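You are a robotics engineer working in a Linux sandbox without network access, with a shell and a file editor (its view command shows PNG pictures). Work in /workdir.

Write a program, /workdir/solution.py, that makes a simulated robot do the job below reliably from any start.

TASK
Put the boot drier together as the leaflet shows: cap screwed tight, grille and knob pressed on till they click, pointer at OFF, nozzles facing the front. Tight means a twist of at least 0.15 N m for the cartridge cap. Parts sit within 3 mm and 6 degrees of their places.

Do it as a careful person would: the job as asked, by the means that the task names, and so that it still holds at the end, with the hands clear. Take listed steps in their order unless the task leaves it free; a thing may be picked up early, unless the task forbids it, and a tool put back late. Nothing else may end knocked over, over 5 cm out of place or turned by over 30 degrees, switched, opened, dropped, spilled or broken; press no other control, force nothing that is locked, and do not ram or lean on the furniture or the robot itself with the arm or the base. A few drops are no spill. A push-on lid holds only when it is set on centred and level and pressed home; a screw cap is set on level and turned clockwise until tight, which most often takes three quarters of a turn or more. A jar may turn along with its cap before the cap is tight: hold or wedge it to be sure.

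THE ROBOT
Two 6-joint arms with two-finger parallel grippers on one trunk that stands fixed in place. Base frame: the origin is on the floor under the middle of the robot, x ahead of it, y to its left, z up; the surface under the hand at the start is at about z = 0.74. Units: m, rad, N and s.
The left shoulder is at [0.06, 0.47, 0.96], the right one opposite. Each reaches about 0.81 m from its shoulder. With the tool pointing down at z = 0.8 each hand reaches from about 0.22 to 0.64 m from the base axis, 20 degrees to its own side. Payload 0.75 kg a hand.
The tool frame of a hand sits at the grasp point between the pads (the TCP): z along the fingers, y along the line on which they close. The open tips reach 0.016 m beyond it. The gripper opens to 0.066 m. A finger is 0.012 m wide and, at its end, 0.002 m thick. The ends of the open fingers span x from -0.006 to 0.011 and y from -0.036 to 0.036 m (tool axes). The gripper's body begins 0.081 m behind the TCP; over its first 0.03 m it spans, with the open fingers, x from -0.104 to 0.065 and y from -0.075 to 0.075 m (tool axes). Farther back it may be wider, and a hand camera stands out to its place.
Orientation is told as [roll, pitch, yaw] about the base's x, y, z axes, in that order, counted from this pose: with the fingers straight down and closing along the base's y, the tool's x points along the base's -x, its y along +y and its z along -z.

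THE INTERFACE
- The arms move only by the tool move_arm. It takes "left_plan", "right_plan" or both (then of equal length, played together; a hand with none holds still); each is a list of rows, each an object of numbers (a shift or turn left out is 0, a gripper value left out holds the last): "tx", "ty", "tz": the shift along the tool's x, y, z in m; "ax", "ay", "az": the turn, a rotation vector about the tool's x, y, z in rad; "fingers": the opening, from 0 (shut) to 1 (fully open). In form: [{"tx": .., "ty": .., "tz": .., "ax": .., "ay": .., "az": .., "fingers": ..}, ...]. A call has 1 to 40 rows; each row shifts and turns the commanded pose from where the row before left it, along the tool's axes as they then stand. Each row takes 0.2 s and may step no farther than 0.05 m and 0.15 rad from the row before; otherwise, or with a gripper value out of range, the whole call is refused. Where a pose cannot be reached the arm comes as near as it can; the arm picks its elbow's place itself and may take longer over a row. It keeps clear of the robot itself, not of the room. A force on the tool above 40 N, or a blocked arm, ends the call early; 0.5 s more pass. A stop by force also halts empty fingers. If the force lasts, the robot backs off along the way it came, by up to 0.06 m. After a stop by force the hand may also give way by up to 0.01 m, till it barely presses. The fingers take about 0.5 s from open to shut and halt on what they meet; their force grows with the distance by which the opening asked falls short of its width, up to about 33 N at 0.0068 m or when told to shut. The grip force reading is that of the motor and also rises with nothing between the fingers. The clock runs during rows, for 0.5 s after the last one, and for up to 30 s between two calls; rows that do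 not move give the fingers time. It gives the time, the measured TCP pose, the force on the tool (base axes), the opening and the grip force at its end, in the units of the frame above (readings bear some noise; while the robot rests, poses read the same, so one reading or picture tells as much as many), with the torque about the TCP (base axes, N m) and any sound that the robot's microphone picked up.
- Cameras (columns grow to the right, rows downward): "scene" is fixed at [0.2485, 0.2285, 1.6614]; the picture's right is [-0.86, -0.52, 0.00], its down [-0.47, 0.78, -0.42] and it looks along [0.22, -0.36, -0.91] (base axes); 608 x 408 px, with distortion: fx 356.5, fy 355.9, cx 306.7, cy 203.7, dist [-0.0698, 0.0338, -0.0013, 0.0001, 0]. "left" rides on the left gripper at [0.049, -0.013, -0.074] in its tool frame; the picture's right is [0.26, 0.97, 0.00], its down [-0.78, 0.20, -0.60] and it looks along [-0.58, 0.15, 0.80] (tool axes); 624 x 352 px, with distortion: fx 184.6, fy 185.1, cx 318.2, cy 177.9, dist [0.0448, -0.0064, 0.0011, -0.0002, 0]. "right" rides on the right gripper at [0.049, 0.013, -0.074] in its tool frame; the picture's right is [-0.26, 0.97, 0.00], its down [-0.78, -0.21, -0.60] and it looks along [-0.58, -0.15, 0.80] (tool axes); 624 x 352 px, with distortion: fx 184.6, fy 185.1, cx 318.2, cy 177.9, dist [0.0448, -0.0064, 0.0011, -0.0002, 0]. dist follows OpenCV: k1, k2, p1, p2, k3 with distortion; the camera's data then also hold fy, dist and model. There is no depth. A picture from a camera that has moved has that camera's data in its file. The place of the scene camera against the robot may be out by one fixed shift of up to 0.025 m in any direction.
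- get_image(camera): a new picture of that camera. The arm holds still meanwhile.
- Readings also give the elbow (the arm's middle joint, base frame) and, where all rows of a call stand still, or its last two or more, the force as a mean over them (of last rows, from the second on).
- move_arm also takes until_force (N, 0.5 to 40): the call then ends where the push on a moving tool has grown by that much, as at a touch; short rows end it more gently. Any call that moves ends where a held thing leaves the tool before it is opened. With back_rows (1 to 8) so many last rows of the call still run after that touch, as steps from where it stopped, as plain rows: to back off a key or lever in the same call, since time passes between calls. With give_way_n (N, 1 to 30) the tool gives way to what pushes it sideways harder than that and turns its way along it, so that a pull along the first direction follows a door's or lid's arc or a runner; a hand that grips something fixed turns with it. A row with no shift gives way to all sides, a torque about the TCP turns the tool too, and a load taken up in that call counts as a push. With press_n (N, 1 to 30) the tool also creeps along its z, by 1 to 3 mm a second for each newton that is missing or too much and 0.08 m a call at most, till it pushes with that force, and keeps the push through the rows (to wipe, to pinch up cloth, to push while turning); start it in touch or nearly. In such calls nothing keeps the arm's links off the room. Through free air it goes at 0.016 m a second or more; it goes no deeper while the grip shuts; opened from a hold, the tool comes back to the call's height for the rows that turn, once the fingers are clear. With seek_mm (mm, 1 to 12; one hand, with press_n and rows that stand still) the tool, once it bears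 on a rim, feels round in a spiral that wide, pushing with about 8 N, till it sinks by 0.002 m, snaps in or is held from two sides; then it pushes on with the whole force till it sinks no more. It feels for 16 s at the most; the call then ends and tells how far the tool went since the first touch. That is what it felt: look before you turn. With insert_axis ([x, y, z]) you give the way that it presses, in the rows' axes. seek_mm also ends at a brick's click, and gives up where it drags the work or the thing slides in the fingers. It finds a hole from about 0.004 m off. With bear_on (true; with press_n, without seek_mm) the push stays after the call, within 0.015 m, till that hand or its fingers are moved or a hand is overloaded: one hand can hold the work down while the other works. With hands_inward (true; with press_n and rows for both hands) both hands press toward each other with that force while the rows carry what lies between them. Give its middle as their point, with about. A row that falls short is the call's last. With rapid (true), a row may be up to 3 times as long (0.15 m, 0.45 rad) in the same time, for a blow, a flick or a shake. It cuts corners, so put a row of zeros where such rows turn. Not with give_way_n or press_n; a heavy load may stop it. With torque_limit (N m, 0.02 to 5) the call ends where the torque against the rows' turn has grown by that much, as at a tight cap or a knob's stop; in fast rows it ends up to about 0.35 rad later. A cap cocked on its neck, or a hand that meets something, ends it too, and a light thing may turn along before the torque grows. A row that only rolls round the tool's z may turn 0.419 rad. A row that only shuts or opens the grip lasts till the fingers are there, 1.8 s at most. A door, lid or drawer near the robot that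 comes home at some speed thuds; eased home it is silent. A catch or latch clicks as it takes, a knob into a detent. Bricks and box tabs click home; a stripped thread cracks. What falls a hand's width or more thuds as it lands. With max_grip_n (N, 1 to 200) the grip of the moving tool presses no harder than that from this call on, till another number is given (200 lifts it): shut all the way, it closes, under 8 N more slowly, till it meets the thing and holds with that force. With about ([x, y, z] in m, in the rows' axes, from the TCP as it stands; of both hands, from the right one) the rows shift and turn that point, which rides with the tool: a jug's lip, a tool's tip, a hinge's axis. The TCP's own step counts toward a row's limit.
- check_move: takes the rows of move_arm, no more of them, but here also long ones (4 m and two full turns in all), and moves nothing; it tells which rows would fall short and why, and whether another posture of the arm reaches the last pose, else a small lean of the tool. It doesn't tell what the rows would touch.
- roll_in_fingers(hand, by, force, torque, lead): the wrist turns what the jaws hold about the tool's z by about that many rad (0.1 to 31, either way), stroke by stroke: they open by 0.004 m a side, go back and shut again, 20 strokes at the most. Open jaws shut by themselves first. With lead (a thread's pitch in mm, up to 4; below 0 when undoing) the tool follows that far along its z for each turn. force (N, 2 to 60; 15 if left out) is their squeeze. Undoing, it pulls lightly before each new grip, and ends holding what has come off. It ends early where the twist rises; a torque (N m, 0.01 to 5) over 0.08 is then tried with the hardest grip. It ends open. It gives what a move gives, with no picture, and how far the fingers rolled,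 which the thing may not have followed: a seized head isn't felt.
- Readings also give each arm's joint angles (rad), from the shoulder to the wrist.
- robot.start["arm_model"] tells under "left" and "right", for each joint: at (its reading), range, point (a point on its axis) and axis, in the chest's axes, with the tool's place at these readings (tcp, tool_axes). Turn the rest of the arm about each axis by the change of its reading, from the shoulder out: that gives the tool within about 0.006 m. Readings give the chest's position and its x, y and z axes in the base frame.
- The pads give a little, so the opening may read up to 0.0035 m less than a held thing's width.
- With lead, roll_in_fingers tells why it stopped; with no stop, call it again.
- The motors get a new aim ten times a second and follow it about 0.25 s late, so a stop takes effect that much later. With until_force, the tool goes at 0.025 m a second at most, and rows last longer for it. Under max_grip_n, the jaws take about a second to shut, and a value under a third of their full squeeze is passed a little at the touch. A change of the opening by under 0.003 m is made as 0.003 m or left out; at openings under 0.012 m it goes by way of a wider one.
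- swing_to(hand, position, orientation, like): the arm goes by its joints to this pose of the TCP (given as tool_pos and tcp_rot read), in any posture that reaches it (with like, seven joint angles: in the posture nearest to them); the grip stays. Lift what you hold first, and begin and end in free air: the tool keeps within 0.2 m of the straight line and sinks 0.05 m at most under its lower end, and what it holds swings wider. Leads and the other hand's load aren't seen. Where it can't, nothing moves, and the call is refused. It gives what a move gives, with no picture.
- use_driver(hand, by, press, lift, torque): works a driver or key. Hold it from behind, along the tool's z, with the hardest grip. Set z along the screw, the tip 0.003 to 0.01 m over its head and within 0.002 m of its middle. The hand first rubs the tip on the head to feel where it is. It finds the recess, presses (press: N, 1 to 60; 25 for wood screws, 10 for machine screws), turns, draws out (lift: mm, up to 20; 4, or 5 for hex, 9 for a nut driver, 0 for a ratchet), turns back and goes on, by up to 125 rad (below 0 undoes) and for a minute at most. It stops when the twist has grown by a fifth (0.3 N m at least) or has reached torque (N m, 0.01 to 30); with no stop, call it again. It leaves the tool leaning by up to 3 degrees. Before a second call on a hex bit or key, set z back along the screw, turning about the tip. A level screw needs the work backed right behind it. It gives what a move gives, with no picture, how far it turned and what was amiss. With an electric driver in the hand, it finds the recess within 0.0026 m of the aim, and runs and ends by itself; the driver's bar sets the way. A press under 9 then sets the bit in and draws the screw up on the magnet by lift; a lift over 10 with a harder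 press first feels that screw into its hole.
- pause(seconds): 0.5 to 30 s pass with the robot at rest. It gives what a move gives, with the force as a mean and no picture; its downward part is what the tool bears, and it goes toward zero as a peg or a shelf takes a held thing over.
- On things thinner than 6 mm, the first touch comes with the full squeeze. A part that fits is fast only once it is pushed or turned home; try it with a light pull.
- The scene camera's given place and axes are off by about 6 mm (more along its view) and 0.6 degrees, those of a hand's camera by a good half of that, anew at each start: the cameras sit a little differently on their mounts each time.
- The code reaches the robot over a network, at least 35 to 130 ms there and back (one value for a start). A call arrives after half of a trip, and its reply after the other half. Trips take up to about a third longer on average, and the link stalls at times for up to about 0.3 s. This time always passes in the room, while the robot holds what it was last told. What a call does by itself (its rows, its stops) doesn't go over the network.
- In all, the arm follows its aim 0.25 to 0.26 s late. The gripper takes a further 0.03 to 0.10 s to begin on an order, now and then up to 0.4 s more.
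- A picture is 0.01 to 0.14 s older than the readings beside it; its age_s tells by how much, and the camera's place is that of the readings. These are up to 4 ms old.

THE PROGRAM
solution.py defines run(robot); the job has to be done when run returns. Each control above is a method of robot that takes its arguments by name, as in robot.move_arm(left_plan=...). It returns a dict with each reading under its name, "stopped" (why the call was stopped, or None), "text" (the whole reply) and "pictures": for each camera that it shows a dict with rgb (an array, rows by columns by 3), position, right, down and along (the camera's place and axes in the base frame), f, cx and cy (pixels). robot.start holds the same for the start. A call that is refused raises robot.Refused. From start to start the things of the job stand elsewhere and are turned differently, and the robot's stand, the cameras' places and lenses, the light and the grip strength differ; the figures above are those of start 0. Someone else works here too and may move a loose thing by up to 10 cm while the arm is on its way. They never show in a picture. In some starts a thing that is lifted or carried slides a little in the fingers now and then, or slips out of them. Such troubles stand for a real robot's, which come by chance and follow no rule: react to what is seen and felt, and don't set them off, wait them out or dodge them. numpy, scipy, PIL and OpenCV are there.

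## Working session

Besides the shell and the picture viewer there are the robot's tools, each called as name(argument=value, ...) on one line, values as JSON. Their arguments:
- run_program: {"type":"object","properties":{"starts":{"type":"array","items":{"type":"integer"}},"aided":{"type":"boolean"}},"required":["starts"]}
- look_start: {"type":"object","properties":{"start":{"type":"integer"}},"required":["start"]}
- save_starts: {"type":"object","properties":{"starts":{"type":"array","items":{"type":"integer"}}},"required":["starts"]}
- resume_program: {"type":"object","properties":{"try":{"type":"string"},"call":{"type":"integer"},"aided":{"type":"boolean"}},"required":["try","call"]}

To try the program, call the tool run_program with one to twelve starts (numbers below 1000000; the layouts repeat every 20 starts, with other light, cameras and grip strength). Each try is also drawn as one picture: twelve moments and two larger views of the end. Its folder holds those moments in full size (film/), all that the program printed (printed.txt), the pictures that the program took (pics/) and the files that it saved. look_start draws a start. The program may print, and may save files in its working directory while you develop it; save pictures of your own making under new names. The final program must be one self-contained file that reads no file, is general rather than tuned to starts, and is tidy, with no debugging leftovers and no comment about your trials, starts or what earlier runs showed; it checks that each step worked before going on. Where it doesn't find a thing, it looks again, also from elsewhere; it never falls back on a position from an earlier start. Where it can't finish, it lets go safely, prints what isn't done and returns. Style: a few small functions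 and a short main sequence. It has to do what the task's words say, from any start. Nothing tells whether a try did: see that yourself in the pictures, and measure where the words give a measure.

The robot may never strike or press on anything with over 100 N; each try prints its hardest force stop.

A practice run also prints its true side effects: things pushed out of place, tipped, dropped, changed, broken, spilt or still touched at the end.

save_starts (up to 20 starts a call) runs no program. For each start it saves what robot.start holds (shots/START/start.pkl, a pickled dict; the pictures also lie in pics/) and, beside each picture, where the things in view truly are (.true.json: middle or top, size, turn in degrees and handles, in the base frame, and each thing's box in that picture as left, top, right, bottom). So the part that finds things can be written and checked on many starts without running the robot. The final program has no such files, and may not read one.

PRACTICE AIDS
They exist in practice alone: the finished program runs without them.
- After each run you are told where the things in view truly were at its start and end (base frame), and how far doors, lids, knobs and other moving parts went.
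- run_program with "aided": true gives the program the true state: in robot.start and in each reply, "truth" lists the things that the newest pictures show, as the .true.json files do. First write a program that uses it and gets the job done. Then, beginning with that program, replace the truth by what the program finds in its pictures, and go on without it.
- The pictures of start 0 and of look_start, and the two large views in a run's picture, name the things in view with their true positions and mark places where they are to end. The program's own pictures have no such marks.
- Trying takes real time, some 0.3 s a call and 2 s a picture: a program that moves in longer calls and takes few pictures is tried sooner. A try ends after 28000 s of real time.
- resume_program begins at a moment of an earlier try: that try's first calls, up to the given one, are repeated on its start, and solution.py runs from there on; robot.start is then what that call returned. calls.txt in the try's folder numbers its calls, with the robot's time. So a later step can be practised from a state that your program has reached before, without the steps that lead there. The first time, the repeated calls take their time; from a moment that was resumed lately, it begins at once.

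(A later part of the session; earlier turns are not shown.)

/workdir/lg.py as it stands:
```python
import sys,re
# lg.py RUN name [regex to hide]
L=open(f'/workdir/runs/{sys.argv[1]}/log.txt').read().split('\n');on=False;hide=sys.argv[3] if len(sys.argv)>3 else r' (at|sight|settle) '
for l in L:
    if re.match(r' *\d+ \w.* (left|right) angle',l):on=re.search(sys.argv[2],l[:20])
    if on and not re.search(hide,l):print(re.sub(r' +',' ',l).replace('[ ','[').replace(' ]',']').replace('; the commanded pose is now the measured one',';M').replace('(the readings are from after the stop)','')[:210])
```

```bash
cd /workdir; for r in 159 152 160; do echo "== $r"; python3 lg.py 030_start$r cart ' (settle|arrive) ' | cut -c1-160 | tail -42; done
```

```text
== 159
 88 cartridge left angle 45 w 25 h 44 aside 0 ahead 0 lean 28 open 41 cost 2.1 to [-97. -40. 30. 45.]
 91 sight 0.87 66 [-0.9 -1.8 0.2 -0. -0. 0.] #15
 92 at 52 [1.5 0.8 8.4]
 93 sight 0.87 73 [-0.4 -0.4 0.1 -0. -0. 0.] #16
 94 at 34 [0.5 0.7 -0.1]
 95 sight 0.86 75 [-0.1 0.2 0.3 -0. 0. -0.] #17
 96 at 16 [-1.9 -0.1 0.1]
 97 sight 0.91 79 [-0.1 0.3 0.2 -0. -0. -0.] #18
102 at 0 [-1.4 2.2 1.7]
103 shut 0.0 of 25.0
104 >>> Trying again: the fingers missed the cartridge
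112 find cartridge 0.56 [-36.3 119.7 -0. -0. -0. 11.4 1.] [55 53 0 0] #19
112 cartridge left angle 30 w 25 h 44 aside 0 ahead 0 lean 28 open 33 cost 3.1 to [-97. -40. 30. 60.]
115 sight 0.88 82 [-4.1 0.5 -0.2 0.1 -0.1 -0.] #20
116 at 52 [2.1 0.4 0.3]
117 sight 0.85 90 [0.2 0.2 0. 0. -0.1 0.] #21
118 at 34 [-0.1 0. 0.3]
119 sight 0.84 99 [-0.1 0. 0.3 0. -0. -0.] #22
120 at 16 [-0.9 -0.7 -0.8]
121 sight 0.84 100 [0.2 -0.1 0.5 -0. -0.1 0.] #23
122 at 0 [0.1 0.1 0.6]
123 shut 0.0 of 25.0
124 >>> Trying again: the fingers missed the cartridge
132 find cartridge 0.54 [10.7 99.7 11.9 26.2 -112.2 -113.2 0.] [41 53 0 0] #24
132 >>> Stopped: there is no way to get the cartridge to its place

== 152
 87 sight 0.91 64 [-0. 0.4 -0.1 0. 0. 0.] #16
 88 at 34 [-0.5 0.6 0.2]
 89 sight 0.91 74 [-0.3 -0.1 -0.3 0. 0. 0.] #17
 90 at 16 [0.8 -1.5 -1.]
 91 sight 0.87 85 [0.1 0.2 -0.2 -0. 0. 0.] #18
 92 at 0 [0.6 0.5 0.8]
 93 shut 23.3 of 25.0
 94 >>> SABOTAGE cartridge row 7
 96 >>> Trying again: the cartridge is not in the fingers
102 find cartridge 0.66 [-56.1 33.2 60.9 66.8 -69.1 -68.2 0.] [0 20 35 65] #19
102 cartridge left angle 90 w 25 h 30 aside 0 ahead 0 lean -90 open 41 cost 12.8 to [-259.9 -164.8 12.4 -179.4]
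105 sight 0.52 74 [-12.6 0.4 3.3 0.1 0. -0.] #20
106 at 52 [0.5 0.4 0.4]
107 sight 0.53 82 [-0.2 0.2 1. 0.1 0.2 0.1] #21
108 at 34 [0. -0. 0.5]
109 sight 0.51 90 [0.2 0.1 0.7 -0.1 -0.3 0.] #22
110 at 16 [-0. -0.3 0.4]
111 sight 0.49 100 [0. 0.2 0.7 -0.6 0.5 0.] #23
116 at 0 [-0.5 0.6 2.2]
117 shut 0.0 of 25.0
118 >>> Trying again: the fingers missed the cartridge
126 find cartridge 0.50 [-104.8 33.9 78.2 75.1 71.4 68.8 -0.1] [14 24 36 49] #24
126 cartridge left angle 270 w 25 h 44 aside 0 ahead 0 lean 70 open 41 cost 3.4 to [-220. -100. 0. 15.]
129 sight 0.54 93 [6.8 0.4 1.1 1.2 1.3 -0.1] #25
130 at 52 [0.7 0.6 -0.3]
131 sight 0.64 108 [0.5 0.3 0. 0.5 -0.2 -0.] #26
132 at 34 [-0.5 -1.6 -5.9]
133 sight 0.59 110 [-0.8 -0.4 -0.9 -0.2 0.5 -0.] #27
134 at 16 [0.6 0.2 -0.8]
135 sight 0.51 120 [-0.3 -0.5 -1.4 -0.5 0.1 0.] #28
136 at 0 [-0.3 0.6 1.3]
137 shut 0.0 of 25.0
138 >>> Trying again: the fingers missed the cartridge
146 find cartridge 0.46 [-47. 80.3 71.8 92.2 0.4 -0.9 -0.] [16 34 39 45] #29
149 find cartridge 0.45 [-47.2 30.6 70.5 -0.5 -123.7 -129.5 0.] [8 33 42 45] #30
152 find cartridge 0.45 [-47.2 30.6 70.5 -0.5 -123.7 -129.5 0.] [14 25 42 45] #31
155 find cartridge 0.45 [-47.2 30.6 70.5 -0.5 -123.7 -129.5 0.] [14 25 42 45] #32
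158 find cartridge 0.45 [-47.2 30.6 70.5 -0.5 -123.7 -129.5 0.] [10 25 38 45] #33
161 find cartridge 0.45 [-47.2 30.6 70.5 -0.5 -123.7 -129.5 0.] [10 25 38 45] #34
164 find cartridge 0.50 [-47. 73.2 70.6 89.3 -0.1 -0.6 0.] [19 25 42 49] #35
164 >>> Stopped: there is no way to get the cartridge to its place

== 160
103 cartridge left angle 30 w 25 h 44 aside 0 ahead 0 lean 15 open 41 cost 0.2 to [-97. -40. 30. 45.]
106 sight 0.77 75 [0.2 0.6 0.3 0.1 -0. 0.] #20
107 at 52 [0.2 0.6 3.5]
108 sight 0.79 83 [0. -0.1 0.4 0.1 -0. -0.] #21
109 at 34 [1.5 1.8 1.7]
110 sight 0.77 94 [-0.2 -0.1 0.6 0.1 -0.1 0.] #22
111 at 16 [-0.3 0.5 1.4]
112 sight 0.80 105 [-0.1 -0. 0.5 0.1 -0.2 0.] #23
114 at 0 [0.4 -0.8 -0.9]
115 shut 23.4 of 25.0
116 >>> SABOTAGE cartridge row 5
118 >>> Trying again: the cartridge is not in the fingers
124 find cartridge 0.55 [-152. 28.8 9.7 3.5 -123.9 -128.4 0.] [32 54 44 42] #24
124 >>> Stopped: there is no way to get the cartridge to its place
```

```bash
cd /workdir && ls && wc -l src/*.py && cat dev.py && cat dbg.py && cat src/i_job.py
```

```text
b1.py
b2.py
b3.py
cal0.py
cal1.pkl
dbg.py
dev.py
e1.py
e10.py
e11.py
e12.py
e13.py
e14.py
e15.py
e16.py
e17.py
e18.py
e19.py
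e2.py
e20.py
e3.py
e4.py
e5.py
e6.py
e7.py
e8.py
e9.py
ed.py
f1.py
f2.py
f3.py
fit.py
geo.py
k1.py
k2.py
k3.py
k4.py
kin.py
lg.py
lib0.py
masks0.pkl
mount.pkl
moves0.pkl
moves1.pkl
o1.txt
o2.txt
p1.py
p2.py
pics
plot.py
pm.py
res.py
res0.pkl
res1.pkl
res2.pkl
runs
sab.py
sheet.py
shots
solution.py
src
src_v1
src_v2
src_v3
src_v4
start0
sv.py
t1.py
t10.py
t11.py
t12.py
t13.py
t14.py
t15.py
t16.py
t17.py
t18.py
t19.py
t2.py
t20.py
t21.py
t22.py
t23.py
t24.py
t25.py
t26.py
t27.py
t28.py
t29.py
t3.py
t30.py
t31.py
t32.py
t33.py
t34.py
t35.py
t36.py
t37.py
t38.py
t39.py
t4.py
t40.py
t41.py
t42.py
t43.py
t44.py
t45.py
t5.py
t6.py
t7.py
t8.py
t9.py
truth.py
v
views0.pkl
x0.py
x1.py
x2.py
x3.py
   82 src/a_geo.py
  134 src/b_shapes.py
  189 src/c_view.py
   42 src/d_kin.py
  153 src/e_arm.py
  146 src/f_parts.py
  292 src/g_plan.py
  188 src/h_find.py
  452 src/i_job.py
 1678 total
import pickle,time,sys,glob,json,os,re
MODS=['a_geo','b_shapes','c_view','d_kin','e_arm','f_parts','g_plan','h_find','i_job']
def load(g,n=99):
    g['LOG']=lambda *a,**k:None
    for m in MODS[:n]:
        if os.path.exists(f'/workdir/src/{m}.py'): exec(compile(open(f'/workdir/src/{m}.py').read(),f'/workdir/src/{m}.py','exec'),g)
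    g['np'].set_printoptions(precision=4,suppress=True,linewidth=170)
def build(n,extra):
    s=''.join(open(f'/workdir/src/{m}.py').read().rstrip('\n')+'\n\n' for m in MODS[:n])
    if not extra:s=''.join(l for l in s.splitlines(True) if not l.rstrip().endswith('#D')).rstrip('\n')+'\n'
    for e in extra: s+='\n'+open('/workdir/'+e).read()
    open('/workdir/solution.py','w').write(s)
if __name__=='__main__': build(int(sys.argv[1]),sys.argv[2:])
import pickle,time
CALLS=[0];PICS=[];TEXT=[];TRUE={};T0=time.time()
np.set_printoptions(precision=1,suppress=True,linewidth=170)
def fm(T):x=untwist(T);return np.r_[x[:3]*1000,x[3:]/DEG].round(1)
def LOG(*a,pic=None):
    if pic:
        v,p,T,tag=pic;PICS.append(dict(tag=tag,name=p.name,pic=v.picture,cam=v.camera,fingers=v.fingers,T=T,call=CALLS[0]));a+=('#%d'%(len(PICS)-1),)
    TEXT.append('%3d '%CALLS[0]+' '.join(map(str,a)))
def DUMP(arms,scene):
    open('log.txt','w').write('\n'.join(TEXT)+'\n')
    st=[{k:v for k,v in a.__dict__.items() if k in('mount','offsets','tweak','eye','wood','hand','shoulder')} for a in arms]
    pickle.dump(PICS,open('log.pkl','wb'));pickle.dump((st,scene.drier,scene.leaflet,scene.stand,START),open('state.pkl','wb'))
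    pickle.dump(SNAPS,open('snap.pkl','wb'))
    print('calls',CALLS[0],'real %.0f s'%(time.time()-T0),'cpu %.0f'%time.process_time(),'MB',__import__('resource').getrusage(0).ru_maxrss//1024)
START=[];SNAPS={}
def SNAP(arms,scene):
    A=[{k:v for k,v in a.__dict__.items() if k not in('robot','reply','part','grip')} for a in arms]
    for a,d in zip(arms,A):d['part']=a.part and scene.parts.index(a.part);d['gripd']=a.grip and dict(a.grip.__dict__)
    SNAPS[CALLS[0]]=pickle.loads(pickle.dumps(dict(arms=A,scene={k:v for k,v in scene.__dict__.items() if k!='parts'},parts=[{k:getattr(p,k) for k in('pose','place','fitted','lost_at','failed')} for p in scene.parts])))
_print=print
def print(*a):_print(*a);TEXT.append('%3d >>> '%CALLS[0]+' '.join(map(str,a)))
class Spy:
    def __init__(s,r):s.r=r;s.start=r.start;s.Refused=r.Refused
    def __getattr__(s,n):
        def f(**kw):
            r=getattr(s.r,n)(**kw);CALLS[0]+=1
            if n!='get_image':
                x=[l for l in r['text'].split('\n') if 'out of reach' in l or not l.startswith(('t:','left','right','chest','stops so far'))]
                if x:LOG('      [%s]'%n,' / '.join(x)[:300])
            return r
        return f
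VIEWS=[]
def SEARCH(v,arms,scene):
    SNAP(arms,scene);VIEWS.append(dict(call=CALLS[0],pic=v.picture,cam=v.camera,fingers=v.fingers,wood=v.wood));pickle.dump(VIEWS,open('views.pkl','wb'))

# ---------------------------------------------------------------- getting about and looking

def travel(arm, scene, q):
    """Takes the hand, and what it holds, to the posture q by a clear way."""
    load = apply(arm.held, arm.part.corners) if arm.part else NO_POINTS
    path = route(arm, arm.q, q, scene.blocks(arm.part), arm.opening, load)
    insist(arm, arm.follow(path) if path else "there is no clear way")


def insist(arm, stopped):
    """Makes sure that a move went through and that the hand still holds its part."""
    if arm.part and arm.opening < max(arm.grip.width - 5 * MM, 1.5 * MM):
        part, arm.part = arm.part, None
        part.pose = arm.tool() @ arm.held
        part.lose()
        raise Trouble("the " + part.name + " is not in the fingers")
    if stopped:
        raise Trouble("the " + arm.hand + " hand stopped: " + stopped)


def resting(arm):
    return np.array([-0.25 * arm.side, -0.55, 1.75, 0, 1.85, -0.25 * arm.side])


def make_way(arms, scene, busy=None):
    for arm in arms:
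        if arm is not busy and np.abs(arm.q - resting(arm)).max() > 0.15:
            travel(arm, scene, resting(arm))


def look_at(arms, scene, point, yaw):
    """A view of a point of the bench from about that direction; None if no hand gets there."""
    blocks = scene.blocks()
    for height, turn, lean, arm in itertools.product((0.17, 0.22, 0.28), (0, 30, -30), (0, 15, -15),
                                                     sorted(arms, key=lambda arm: arm.side * point[0])):
        q = arm.joints(facing(*point[:2], yaw + turn, lean, height))
        if strain(q) < 1 and min(room(arm, q, blocks, WIDE)) > 25 * MM and route(arm, arm.q, q, blocks, arm.opening):
            try:
                make_way(arms, scene, arm)
                travel(arm, scene, q)
                arm.jaws(WIDE)
                return arm.look()
            except Trouble as trouble:
                print("Looking from elsewhere:", trouble)
                return None


def search(arms, scene, views):
    """Looks for the parts whose place is not known: where they were last, then all over the bench."""
    last = [(part.lost_at, yaw) for part in scene.parts if part.lost_at is not None for yaw in (0, 80, -80)]
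    everywhere = [(point, yaw) for yaw in (0, 80) for point in lattice(span(0.24, 0.16), (-0.11, 0.11))]
    for k, (point, yaw) in enumerate(last + everywhere):
        if all(part.pose is not None for part in scene.parts):
            return
        view = look_at(arms, scene, point, yaw)
        views = views[-13:] + [view] * bool(view)
        view and SEARCH(view, arms, scene)  #D
        if len(views) > 1:
            find_missing(views, scene)


def survey(arms, scene):
    """Calibrates both arms and finds the leaflet and the parts."""
    views = []
    for arm in arms:
        arm.follow([resting(arm)])
    for arm in arms:
        views += tour(arm)
        arm.follow([resting(arm)])
    front = np.mean([apply(arm.mount @ inv(arm.shoulder), [0.165, 0, BENCH]) for arm in arms], 0)
    scene.stand = flat(*front[:2], np.arctan2(*(arms[1].mount - arms[0].mount)[1::-1, 3]))
    scene.leaflet = find_leaflet(views, scene)
    find_missing(views, scene)
    search(arms, scene, views)
    scene.mark_area()


def sight_part(view, scene, part, reach):
    """Corrects the part's pose by a close view; it is lost if the view doesn't show it there."""
    screens, middle = scene.screens(part), pose(apply(part.pose, UP * part.size[2] / 2) * [1, 1, 0] + UP * part.pose[2, 3])
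    turns = span(0 if part.turns == ROUND and upright(part.pose) else 8 * DEG, 4 * DEG)
    guesses = likely_poses([view], part.shape, [middle @ flat(0, 0, turn) @ inv(middle) @ part.pose for turn in turns],
                           lattice(span(reach, MM), span(reach, MM), [0]), screens, blur=1.2)
    tilt = 0.005 if upright(part.pose) and not on_drier(part.pose) else 0.03
    fit = best_fit(view, part.shape, guesses, [0.01, 0.01, MM, tilt, tilt, 0.2 if len(turns) > 1 else 1e-3], screens,
                   pivot=inv(part.pose) @ middle)
    LOG('   sight %.2f %d' % (fit.score, fit.count), fm(inv(part.pose) @ fit.pose), pic=(view, part, fit.pose, 'sight'))  #D
    if fit.count > 25:
        if fit.score < 0.45:
            part.lose()
            raise Trouble("the " + part.name + " is no longer where it was")
        part.pose = fit.pose


def sight_load(view, arm):
    """Corrects where the part sits in the fingers."""
    shape, T, pinch = arm.part.shape, arm.tool() @ arm.held, arm.grip.pinch
    spin = 0.15 if shape is KNOB else 0.02
    fit = Fit(view, shape, T, [1.5 * MM, 2 * MM, MM, 0.015, 0.015, spin], pivot=pinch, reaches=(6, 4, 3, 2, 2))
    tipped = [T @ pinch @ pose(R=rot(1, angle)) @ inv(pinch) for angle in span(20 * DEG, 5 * DEG)]
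    slides = lattice(span(12 * MM, 1.5 * MM), [0], span(12 * MM, 1.5 * MM)) @ (T @ pinch)[:3, :3].T
    slid = best_fit(view, shape, likely_poses([view], shape, tipped, slides), [4 * MM, MM, 4 * MM, 0.02, 0.1, spin],
                    pivot=pinch)
    LOG('   held %.2f %d' % (fit.score, fit.count), fm(inv(T @ pinch) @ fit.pose @ pinch), 'slid %.2f %d' % (slid.score, slid.count), fm(inv(T @ pinch) @ slid.pose @ pinch), '!SLID' * (slid.score > fit.score + 0.06), pic=(view, arm.part, fit.pose, 'held'))  #D
    arm.held = inv(arm.tool()) @ (slid if slid.score > fit.score + 0.06 else fit).pose


def sight_drier(view, scene, part, T):
    """The drier's pose by a close view, most exact at the place of the part, which is now at T."""
    about, shape = pose(part.place[:3, 3] + UP * part.depth), scene.assembly()
    screens = np.concatenate([apply(T, part.shape.triangles), scene.screens(part, fitted=False)])
    guesses = likely_poses([view], shape, [scene.drier], lattice(*[span(4 * MM, MM)] * 3), screens, blur=1.0)
    fit = best_fit(view, shape, [scene.drier] + guesses, [2 * MM] * 3 + [0.008] * 3, screens, pivot=about)
    LOG('   drier %.2f %d' % (fit.score, fit.count), fm(inv(scene.drier @ about) @ fit.pose @ about))  #D
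    if fit.score < 0.5 and fit.count > 60:
        guesses = [scene.drier @ flat(0, 0, yaw) for yaw in span(12 * DEG, 2 * DEG)]
        likely = likely_poses([view], shape, guesses, lattice(span(0.1, 3 * MM), span(0.1, 3 * MM), [0]), screens)
        moved = best_fit(view, shape, likely, [0.01, 0.01, 2 * MM, 0.008, 0.008, 0.1], screens, pivot=about)
        LOG('   !drier moved? %.2f %d' % (moved.score, moved.count), fm(inv(scene.drier) @ moved.pose))  #D
        if moved.score > fit.score + 0.15:
            fit = moved
            scene.move_drier(flat(*fit.pose[:2, 3], yaw_of(fit.pose)))
    return fit.pose


def offset_from_place(view, scene, part, place):
    """Finds a part near a place on the drier; gives its shifts and turns from that place."""
    home = sight_drier(view, scene, part, part.pose) @ place
    screens, shifts = scene.screens(part), lattice(*[span(6 * MM, 1.5 * MM)] * 2, span(part.depth + 2 * MM, 2 * MM))
    spin = 0.1 if part.turns < ROUND else 1e-3
    fit = Fit(view, part.shape, home, [MM] * 3 + [0.015, 0.015, spin], screens)
    other = best_fit(view, part.shape, likely_poses([view], part.shape, [home], shifts, screens) + [home],
                     [4 * MM] * 3 + [0.1, 0.1, spin], screens, reaches=(6, 4, 3, 2, 2))
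    LOG('   after %.2f %d' % (fit.score, fit.count), fm(inv(home) @ fit.pose), 'other %.2f %d' % (other.score, other.count), fm(inv(home) @ other.pose), pic=(view, part, fit.pose, 'after'))  #D
    fit = other if other.score > fit.score + 0.1 else fit
    part.pose = fit.pose
    return untwist(inv(home) @ fit.pose) if fit.score > 0.4 and fit.count > 30 else np.full(6, np.inf)


def in_place(arm, scene, part, high=0.0, turn=5 * DEG):
    """Whether the part is in its place, or that high above it; in doubt it looks again from farther off."""
    for again in (False, True):
        if again:
            arm.line(backed(arm.tool(), 25 * MM))
        off = offset_from_place(arm.look(), scene, part, raised(part.place, high))
        if norm(off[:2]) < 3 * MM and off[2] < 2.5 * MM and norm(off[3:5]) < 4.5 * DEG and abs(off[5]) < turn:
            return True
    return False


# ---------------------------------------------------------------- handling a part

def take(arm, scene, part, grip):
    """Closes in on the part in short steps, looking before each, then grips and lifts it."""
    arm.jaws(grip.open)
    travel(arm, scene, arm.joints(backed(part.pose @ grip.pose)))
    for gap, reach in ((52, 12), (34, 4), (16, 4), (0, 4)):
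        sight_part(arm.look(), scene, part, reach * MM)
        T = backed(part.pose @ grip.pose, gap * MM)
        insist(arm, arm.line(T) if gap else arm.settle(T, backed(T, 10 * MM), (2.5 * MM, 2 * MM), TIP))
        LOG('   at', gap, arm.miss(T) * 1000)  #D
    if norm(arm.miss(T, TIP)) > 6 * MM:
        raise Trouble("the hand doesn't get to the " + part.name)
    arm.jaws(0)
    LOG('   shut %.1f of %.1f' % (arm.opening / MM, grip.width / MM))  #D
    if not arm.holds(grip):
        arm.jaws(grip.open)
        part.lose()
        raise Trouble("the fingers missed the " + part.name)
    pinch = apply(inv(part.pose @ grip.pinch), apply(arm.tool(), TIP))
    centred = pose((part.pose @ grip.pinch)[:3, 1] * pinch[1]) @ part.pose
    arm.part, arm.grip, arm.held = part, grip, inv(arm.tool()) @ centred
    insist(arm, arm.line(raised(arm.tool(), 20 * MM + part.depth * on_drier(part.pose))))


def draw_back(arm):
    """Opens the fingers a little and draws them back."""
    arm.jaws(arm.grip.width + 12 * MM)
    arm.line(backed(arm.tool()))


def let_go(arm):
    arm.part.pose, arm.part = arm.tool() @ arm.held, None
    draw_back(arm)


def height(arm, seat):
    """How far the part's foot is above where it would be with the tool at seat."""
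    return arm.miss(seat, arm.held[:3, 3])[2]


def lower(arm, seat):
    """Lowers the part till it bears on something."""
    if height(arm, seat) > 7 * MM:
        arm.line(raised(seat, 4 * MM), 4 * MM, touching=True)
    arm.push(4, 4)
    LOG('   lower %.1f' % (height(arm, seat) / MM), arm.reply[arm.hand + '_wrist_force'])  #D
    insist(arm, None)


def set_down(arm, scene, goal):
    """Stands the part on the bench."""
    part = arm.part
    travel(arm, scene, arm.joints(raised(goal, 25 * MM) @ inv(arm.held)))
    sight_load(arm.look(), arm)
    T = goal @ inv(arm.held)
    insist(arm, arm.settle(raised(T, 7 * MM), raised(T, 17 * MM), (4 * MM, 3 * MM)))
    lower(arm, T)
    let_go(arm)
    part.pose = flat(*part.pose[:2, 3], yaw_of(part.pose @ inv(goal)), goal[2, 3]) @ pose(R=goal[:3, :3])
    sight_part(arm.look(), scene, part, 12 * MM)


def sight_seat(arm, scene):
    """The tool's pose with the held part home in its place, by a new look at both."""
    view, part = arm.look(), arm.part
    sight_load(view, arm)
    return sight_drier(view, scene, part, arm.tool() @ arm.held) @ part.place @ inv(arm.held)


def insert(arm, scene):
    """Brings the part over its place and feels it in; gives the tool's pose with the part home."""
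    part = arm.part
    clear = part.depth + (23 if part.fastening == "screw" else 11) * MM
    travel(arm, scene, arm.joints(raised(scene.drier @ part.place, clear + 14 * MM) @ inv(arm.held)))
    seat = sight_seat(arm, scene)
    for _ in range(4):
        insist(arm, arm.line(raised(seat, clear)))
        seat = sight_seat(arm, scene)
        rim = raised(seat, part.depth)
        insist(arm, arm.settle(raised(rim, 3 * MM), raised(rim, 12 * MM), (0.8 * MM, 4 * MM), arm.held[:3, 3]))
        arm.line(raised(rim, -6 * MM), 3 * MM, touching=True, until_force=22)
        LOG('   dip', arm.miss(rim, arm.held[:3, 3]) * 1000, arm.reply[arm.hand + '_wrist_force'])  #D
        if height(arm, rim) > -2.5 * MM:
            arm.push(8, seek_mm=4)
            LOG('   seek', arm.miss(rim, arm.held[:3, 3]) * 1000)  #D
        insist(arm, None)
        if height(arm, rim) < -2.5 * MM:
            if not part.fastening:
                lower(arm, seat)
            if part.fastening or height(arm, seat) < part.depth / 2:
                return seat
    raise Trouble("the " + part.name + " doesn't go in")


# ---------------------------------------------------------------- fastening

TWIST = 0.25  # N m; the cap is tight from 0.15 on


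def press(arm, forces):
    """Presses down harder each time till something clicks."""
    for force in forces:
        if not arm.clicked:
            arm.push(force, 6)
            LOG('   press', force, arm.tool()[:3, 3] * 1000, arm.reply[arm.hand + '_wrist_force'], arm.clicked)  #D
    arm.push(2)


def straighten(arm, scene):
    """Turns the held part, loose in its place, till it points the right way."""
    for _ in range(3):
        home, now = sight_seat(arm, scene) @ arm.held, arm.tool() @ arm.held
        askew = yaw_of(inv(home) @ now)
        LOG('   askew %.1f' % (askew / DEG), fm(inv(home) @ now))  #D
        if abs(askew) < 1.5 * DEG or arm.clicked:
            return
        arm.line(now @ flat(0, 0, -askew) @ inv(arm.held), touching=True)


def press_on_top(arms, scene, part):
    """Presses the loose part with shut fingertips on its middle; gives the arm that did it."""
    arm, grip = Planner(arms, scene, part).pressing()
    LOG('   on top', arm.hand, grip.desc)  #D
    make_way(arms, scene, arm)
    travel(arm, scene, arm.joints(backed(part.pose @ grip.pose, 50 * MM)))
    if not in_place(arm, scene, part, high=2 * MM, turn=(2 if part.turns == 1 else 4) * DEG):
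        raise Trouble("the " + part.name + " doesn't sit right for pressing")
    T, arm.clicked = part.pose @ grip.pose, False
    arm.jaws(0)
    insist(arm, arm.settle(T, raised(T, 10 * MM), (1.2 * MM, 3 * MM), TIP))
    LOG('   from', arm.tool()[:3, 3] * 1000)  #D
    press(arm, (14, 22, 30))
    if not arm.clicked:
        arm.line(raised(arm.tool(), -16 * MM), 3 * MM, touching=True)
        LOG('   shove', arm.tool()[:3, 3] * 1000, arm.reply[arm.hand + '_wrist_force'], arm.clicked)  #D
    arm.line(backed(T))
    arm.jaws(WIDE)
    return arm


def click_home(arms, arm, scene):
    """Presses the part on till it clicks: in the grip as hard as that holds, then from above."""
    part = arm.part
    for forces in ([6], [12]) if part.shape is KNOB else ([14, 22, 30],):
        if not arm.clicked:
            straighten(arm, scene)
            press(arm, forces)
    let_go(arm)
    if not arm.clicked:
        part.pose = scene.drier @ part.place
        arm = press_on_top(arms, scene, part)
    if not arm.clicked:
        in_place(arm, scene, part)
        raise Trouble("the " + part.name + " doesn't click")
    return arm


def stroke(arm, scene, part, angle):
    """Takes a new hold on the cap, looking for it if the last hold failed, and turns it clockwise."""
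    for _ in range(3):
        if not arm.holds(arm.grip):
            draw_back(arm)
            part.pose = sight_drier(arm.look(), scene, part, part.pose) @ part.place
        start = part.pose @ flat(0, 0, angle / 2) @ arm.grip.pose
        arm.jaws(arm.grip.width + 14 * MM)
        arm.follow([arm.joints(raised(start, 10 * MM))])
        arm.settle(start, raised(start, 10 * MM), (1.5 * MM, 3.5 * MM))
        arm.jaws(0)
        if arm.holds(arm.grip):
            return arm.roll(angle, TWIST if angle > 0 else 4 * TWIST)
    raise Trouble("the fingers don't get hold of the " + part.name)


def screw_tight(arm, scene, seat):
    """Turns the cap till it stands up to the twist in two holds; a cap that doesn't get down is undone."""
    part, arm.part = arm.part, None
    part.pose, part.amiss = seat @ arm.held, True
    turned, stops = arm.roll(STROKE / 2, TWIST) if seat[2, 2] < -np.cos(2.5 * DEG) else (0, 0)
    for _ in range(9):
        if stops < 2:
            turn, stopped = stroke(arm, scene, part, 0.4 if stops else STROKE)
            turned, stops = turned + turn, (stops + 1) * stopped
    draw_back(arm)
    if not (in_place(arm, scene, part) and stops == 2):
        for _ in range(min(int(turned / STROKE) + 2, 5)):
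            stroke(arm, scene, part, -STROKE)
        draw_back(arm)
        in_place(arm, scene, part)
        part.amiss = False
        raise Trouble("the " + part.name + " doesn't screw down")
    part.amiss = False


def fit_part(arms, arm, scene):
    """Puts the held part in its place, fastens it, and checks it."""
    part, arm.clicked = arm.part, False
    seat = insert(arm, scene)
    if part.fastening == "screw":
        screw_tight(arm, scene, seat)
    elif part.fastening == "click":
        part.amiss = not in_place(click_home(arms, arm, scene), scene, part, turn=6 * DEG)
    else:
        let_go(arm)
        if not in_place(arm, scene, part):
            raise Trouble("the " + part.name + " is not in its place")
    part.pose, part.fitted = scene.drier @ part.place, True


# ---------------------------------------------------------------- the job

def put_aside(arm, scene):
    """Stands the held part on a free place of the bench."""
    insist(arm, arm.line(raised(arm.tool(), arm.part.depth + 20 * MM)))
    planner, here = Planner([arm], scene, arm.part), arm.tool() @ arm.held
    for spot in planner.free_poses():
        cost, goal = planner.leaving(arm, arm.grip, spot)
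        if cost < 3 and planner.passable(arm, arm.grip, raised(here, -20 * MM), goal):
            return set_down(arm, scene, goal)


def free_hand(arm, scene):
    """Puts down what the hand holds, and draws it back from what it is near."""
    if arm.part:
        with contextlib.suppress(Trouble):
            put_aside(arm, scene)
    if arm.part:
        arm.push(4)
        let_go(arm)
    if min(room(arm, arm.q, scene.blocks(), arm.opening)) < 20 * MM:
        arm.jaws(arm.opening + 6 * MM)
        arm.line(backed(arm.tool(), 50 * MM))


def carry_out(arms, scene, carry, twins):
    """Takes a part, and fits it or stands it on the bench."""
    arm, part, attempt = carry.arm, carry.part, carry.part.pose @ carry.grip.pose
    LOG(part.name, arm.hand, carry.grip.desc, 'cost %.1f' % carry.cost, 'to', np.r_[carry.goal[:3, 3] * 1000, yaw_of(carry.goal) / DEG])  #D
    part.failed.append((arm.hand, attempt))
    make_way(arms, scene, arm)
    take(arm, scene, part, carry.grip)
    if on_drier(carry.goal):
        twin = min(twins, key=lambda twin: norm(apply(scene.drier, twin.place[:3, 3]) - carry.goal[:3, 3]))
        twin.place, part.place = part.place, inv(scene.drier) @ carry.goal
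        fit_part(arms, arm, scene)
    else:
        set_down(arm, scene, carry.goal)
    part.failed.pop()


def assemble(arms, scene, name):
    """Fits the parts of that name; after a mishap it frees the hands, looks for what is lost, and goes on."""
    for _ in range(12):
        parts = [part for part in scene.parts if part.name == name and not (part.fitted or part.amiss)]
        if not parts:
            return
        if any(part.pose is None for part in parts):
            search(arms, scene, [])
        if any(part.pose is None for part in parts):
            raise Trouble("the " + name + " is not to be found")
        SNAP(arms, scene)  #D
        carry = next_carry(arms, scene, parts)
        if not carry.arm:
            scene.mark_area()
            carry = next_carry(arms, scene, parts)
        if not carry.arm:
            raise Trouble("there is no way to get the " + name + " to its place")
        try:
            carry_out(arms, scene, carry, parts)
        except Trouble as trouble:
            print("Trying again:", trouble)
            SNAP(arms, scene)  #D
            for arm in arms:
                free_hand(arm, scene)
            search(arms, scene, [])
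    raise Trouble("the " + name + " could not be fitted")


def withdraw(arm, scene):
    """Leaves the hand empty and clear of everything."""
    for _ in range(3):
        with contextlib.suppress(Trouble):
            free_hand(arm, scene)
            return make_way([arm], scene)


def run(robot):
    robot = Spy(robot)  #D
    arms, scene = [Arm(robot, hand) for hand in ("left", "right")], Scene()
    try:
        survey(arms, scene)
        for name in dict.fromkeys(part.name for part in scene.parts):
            assemble(arms, scene, name)
    except Trouble as trouble:
        print("Stopped:", trouble)
    finally:  #D
        DUMP(arms, scene)  #D
    for arm in arms:
        withdraw(arm, scene)
    undone = [part.name for part in scene.parts if not part.fitted or part.amiss]
    print("Not done: " + ", ".join(undone) if undone else "The boot drier is put together.")
```

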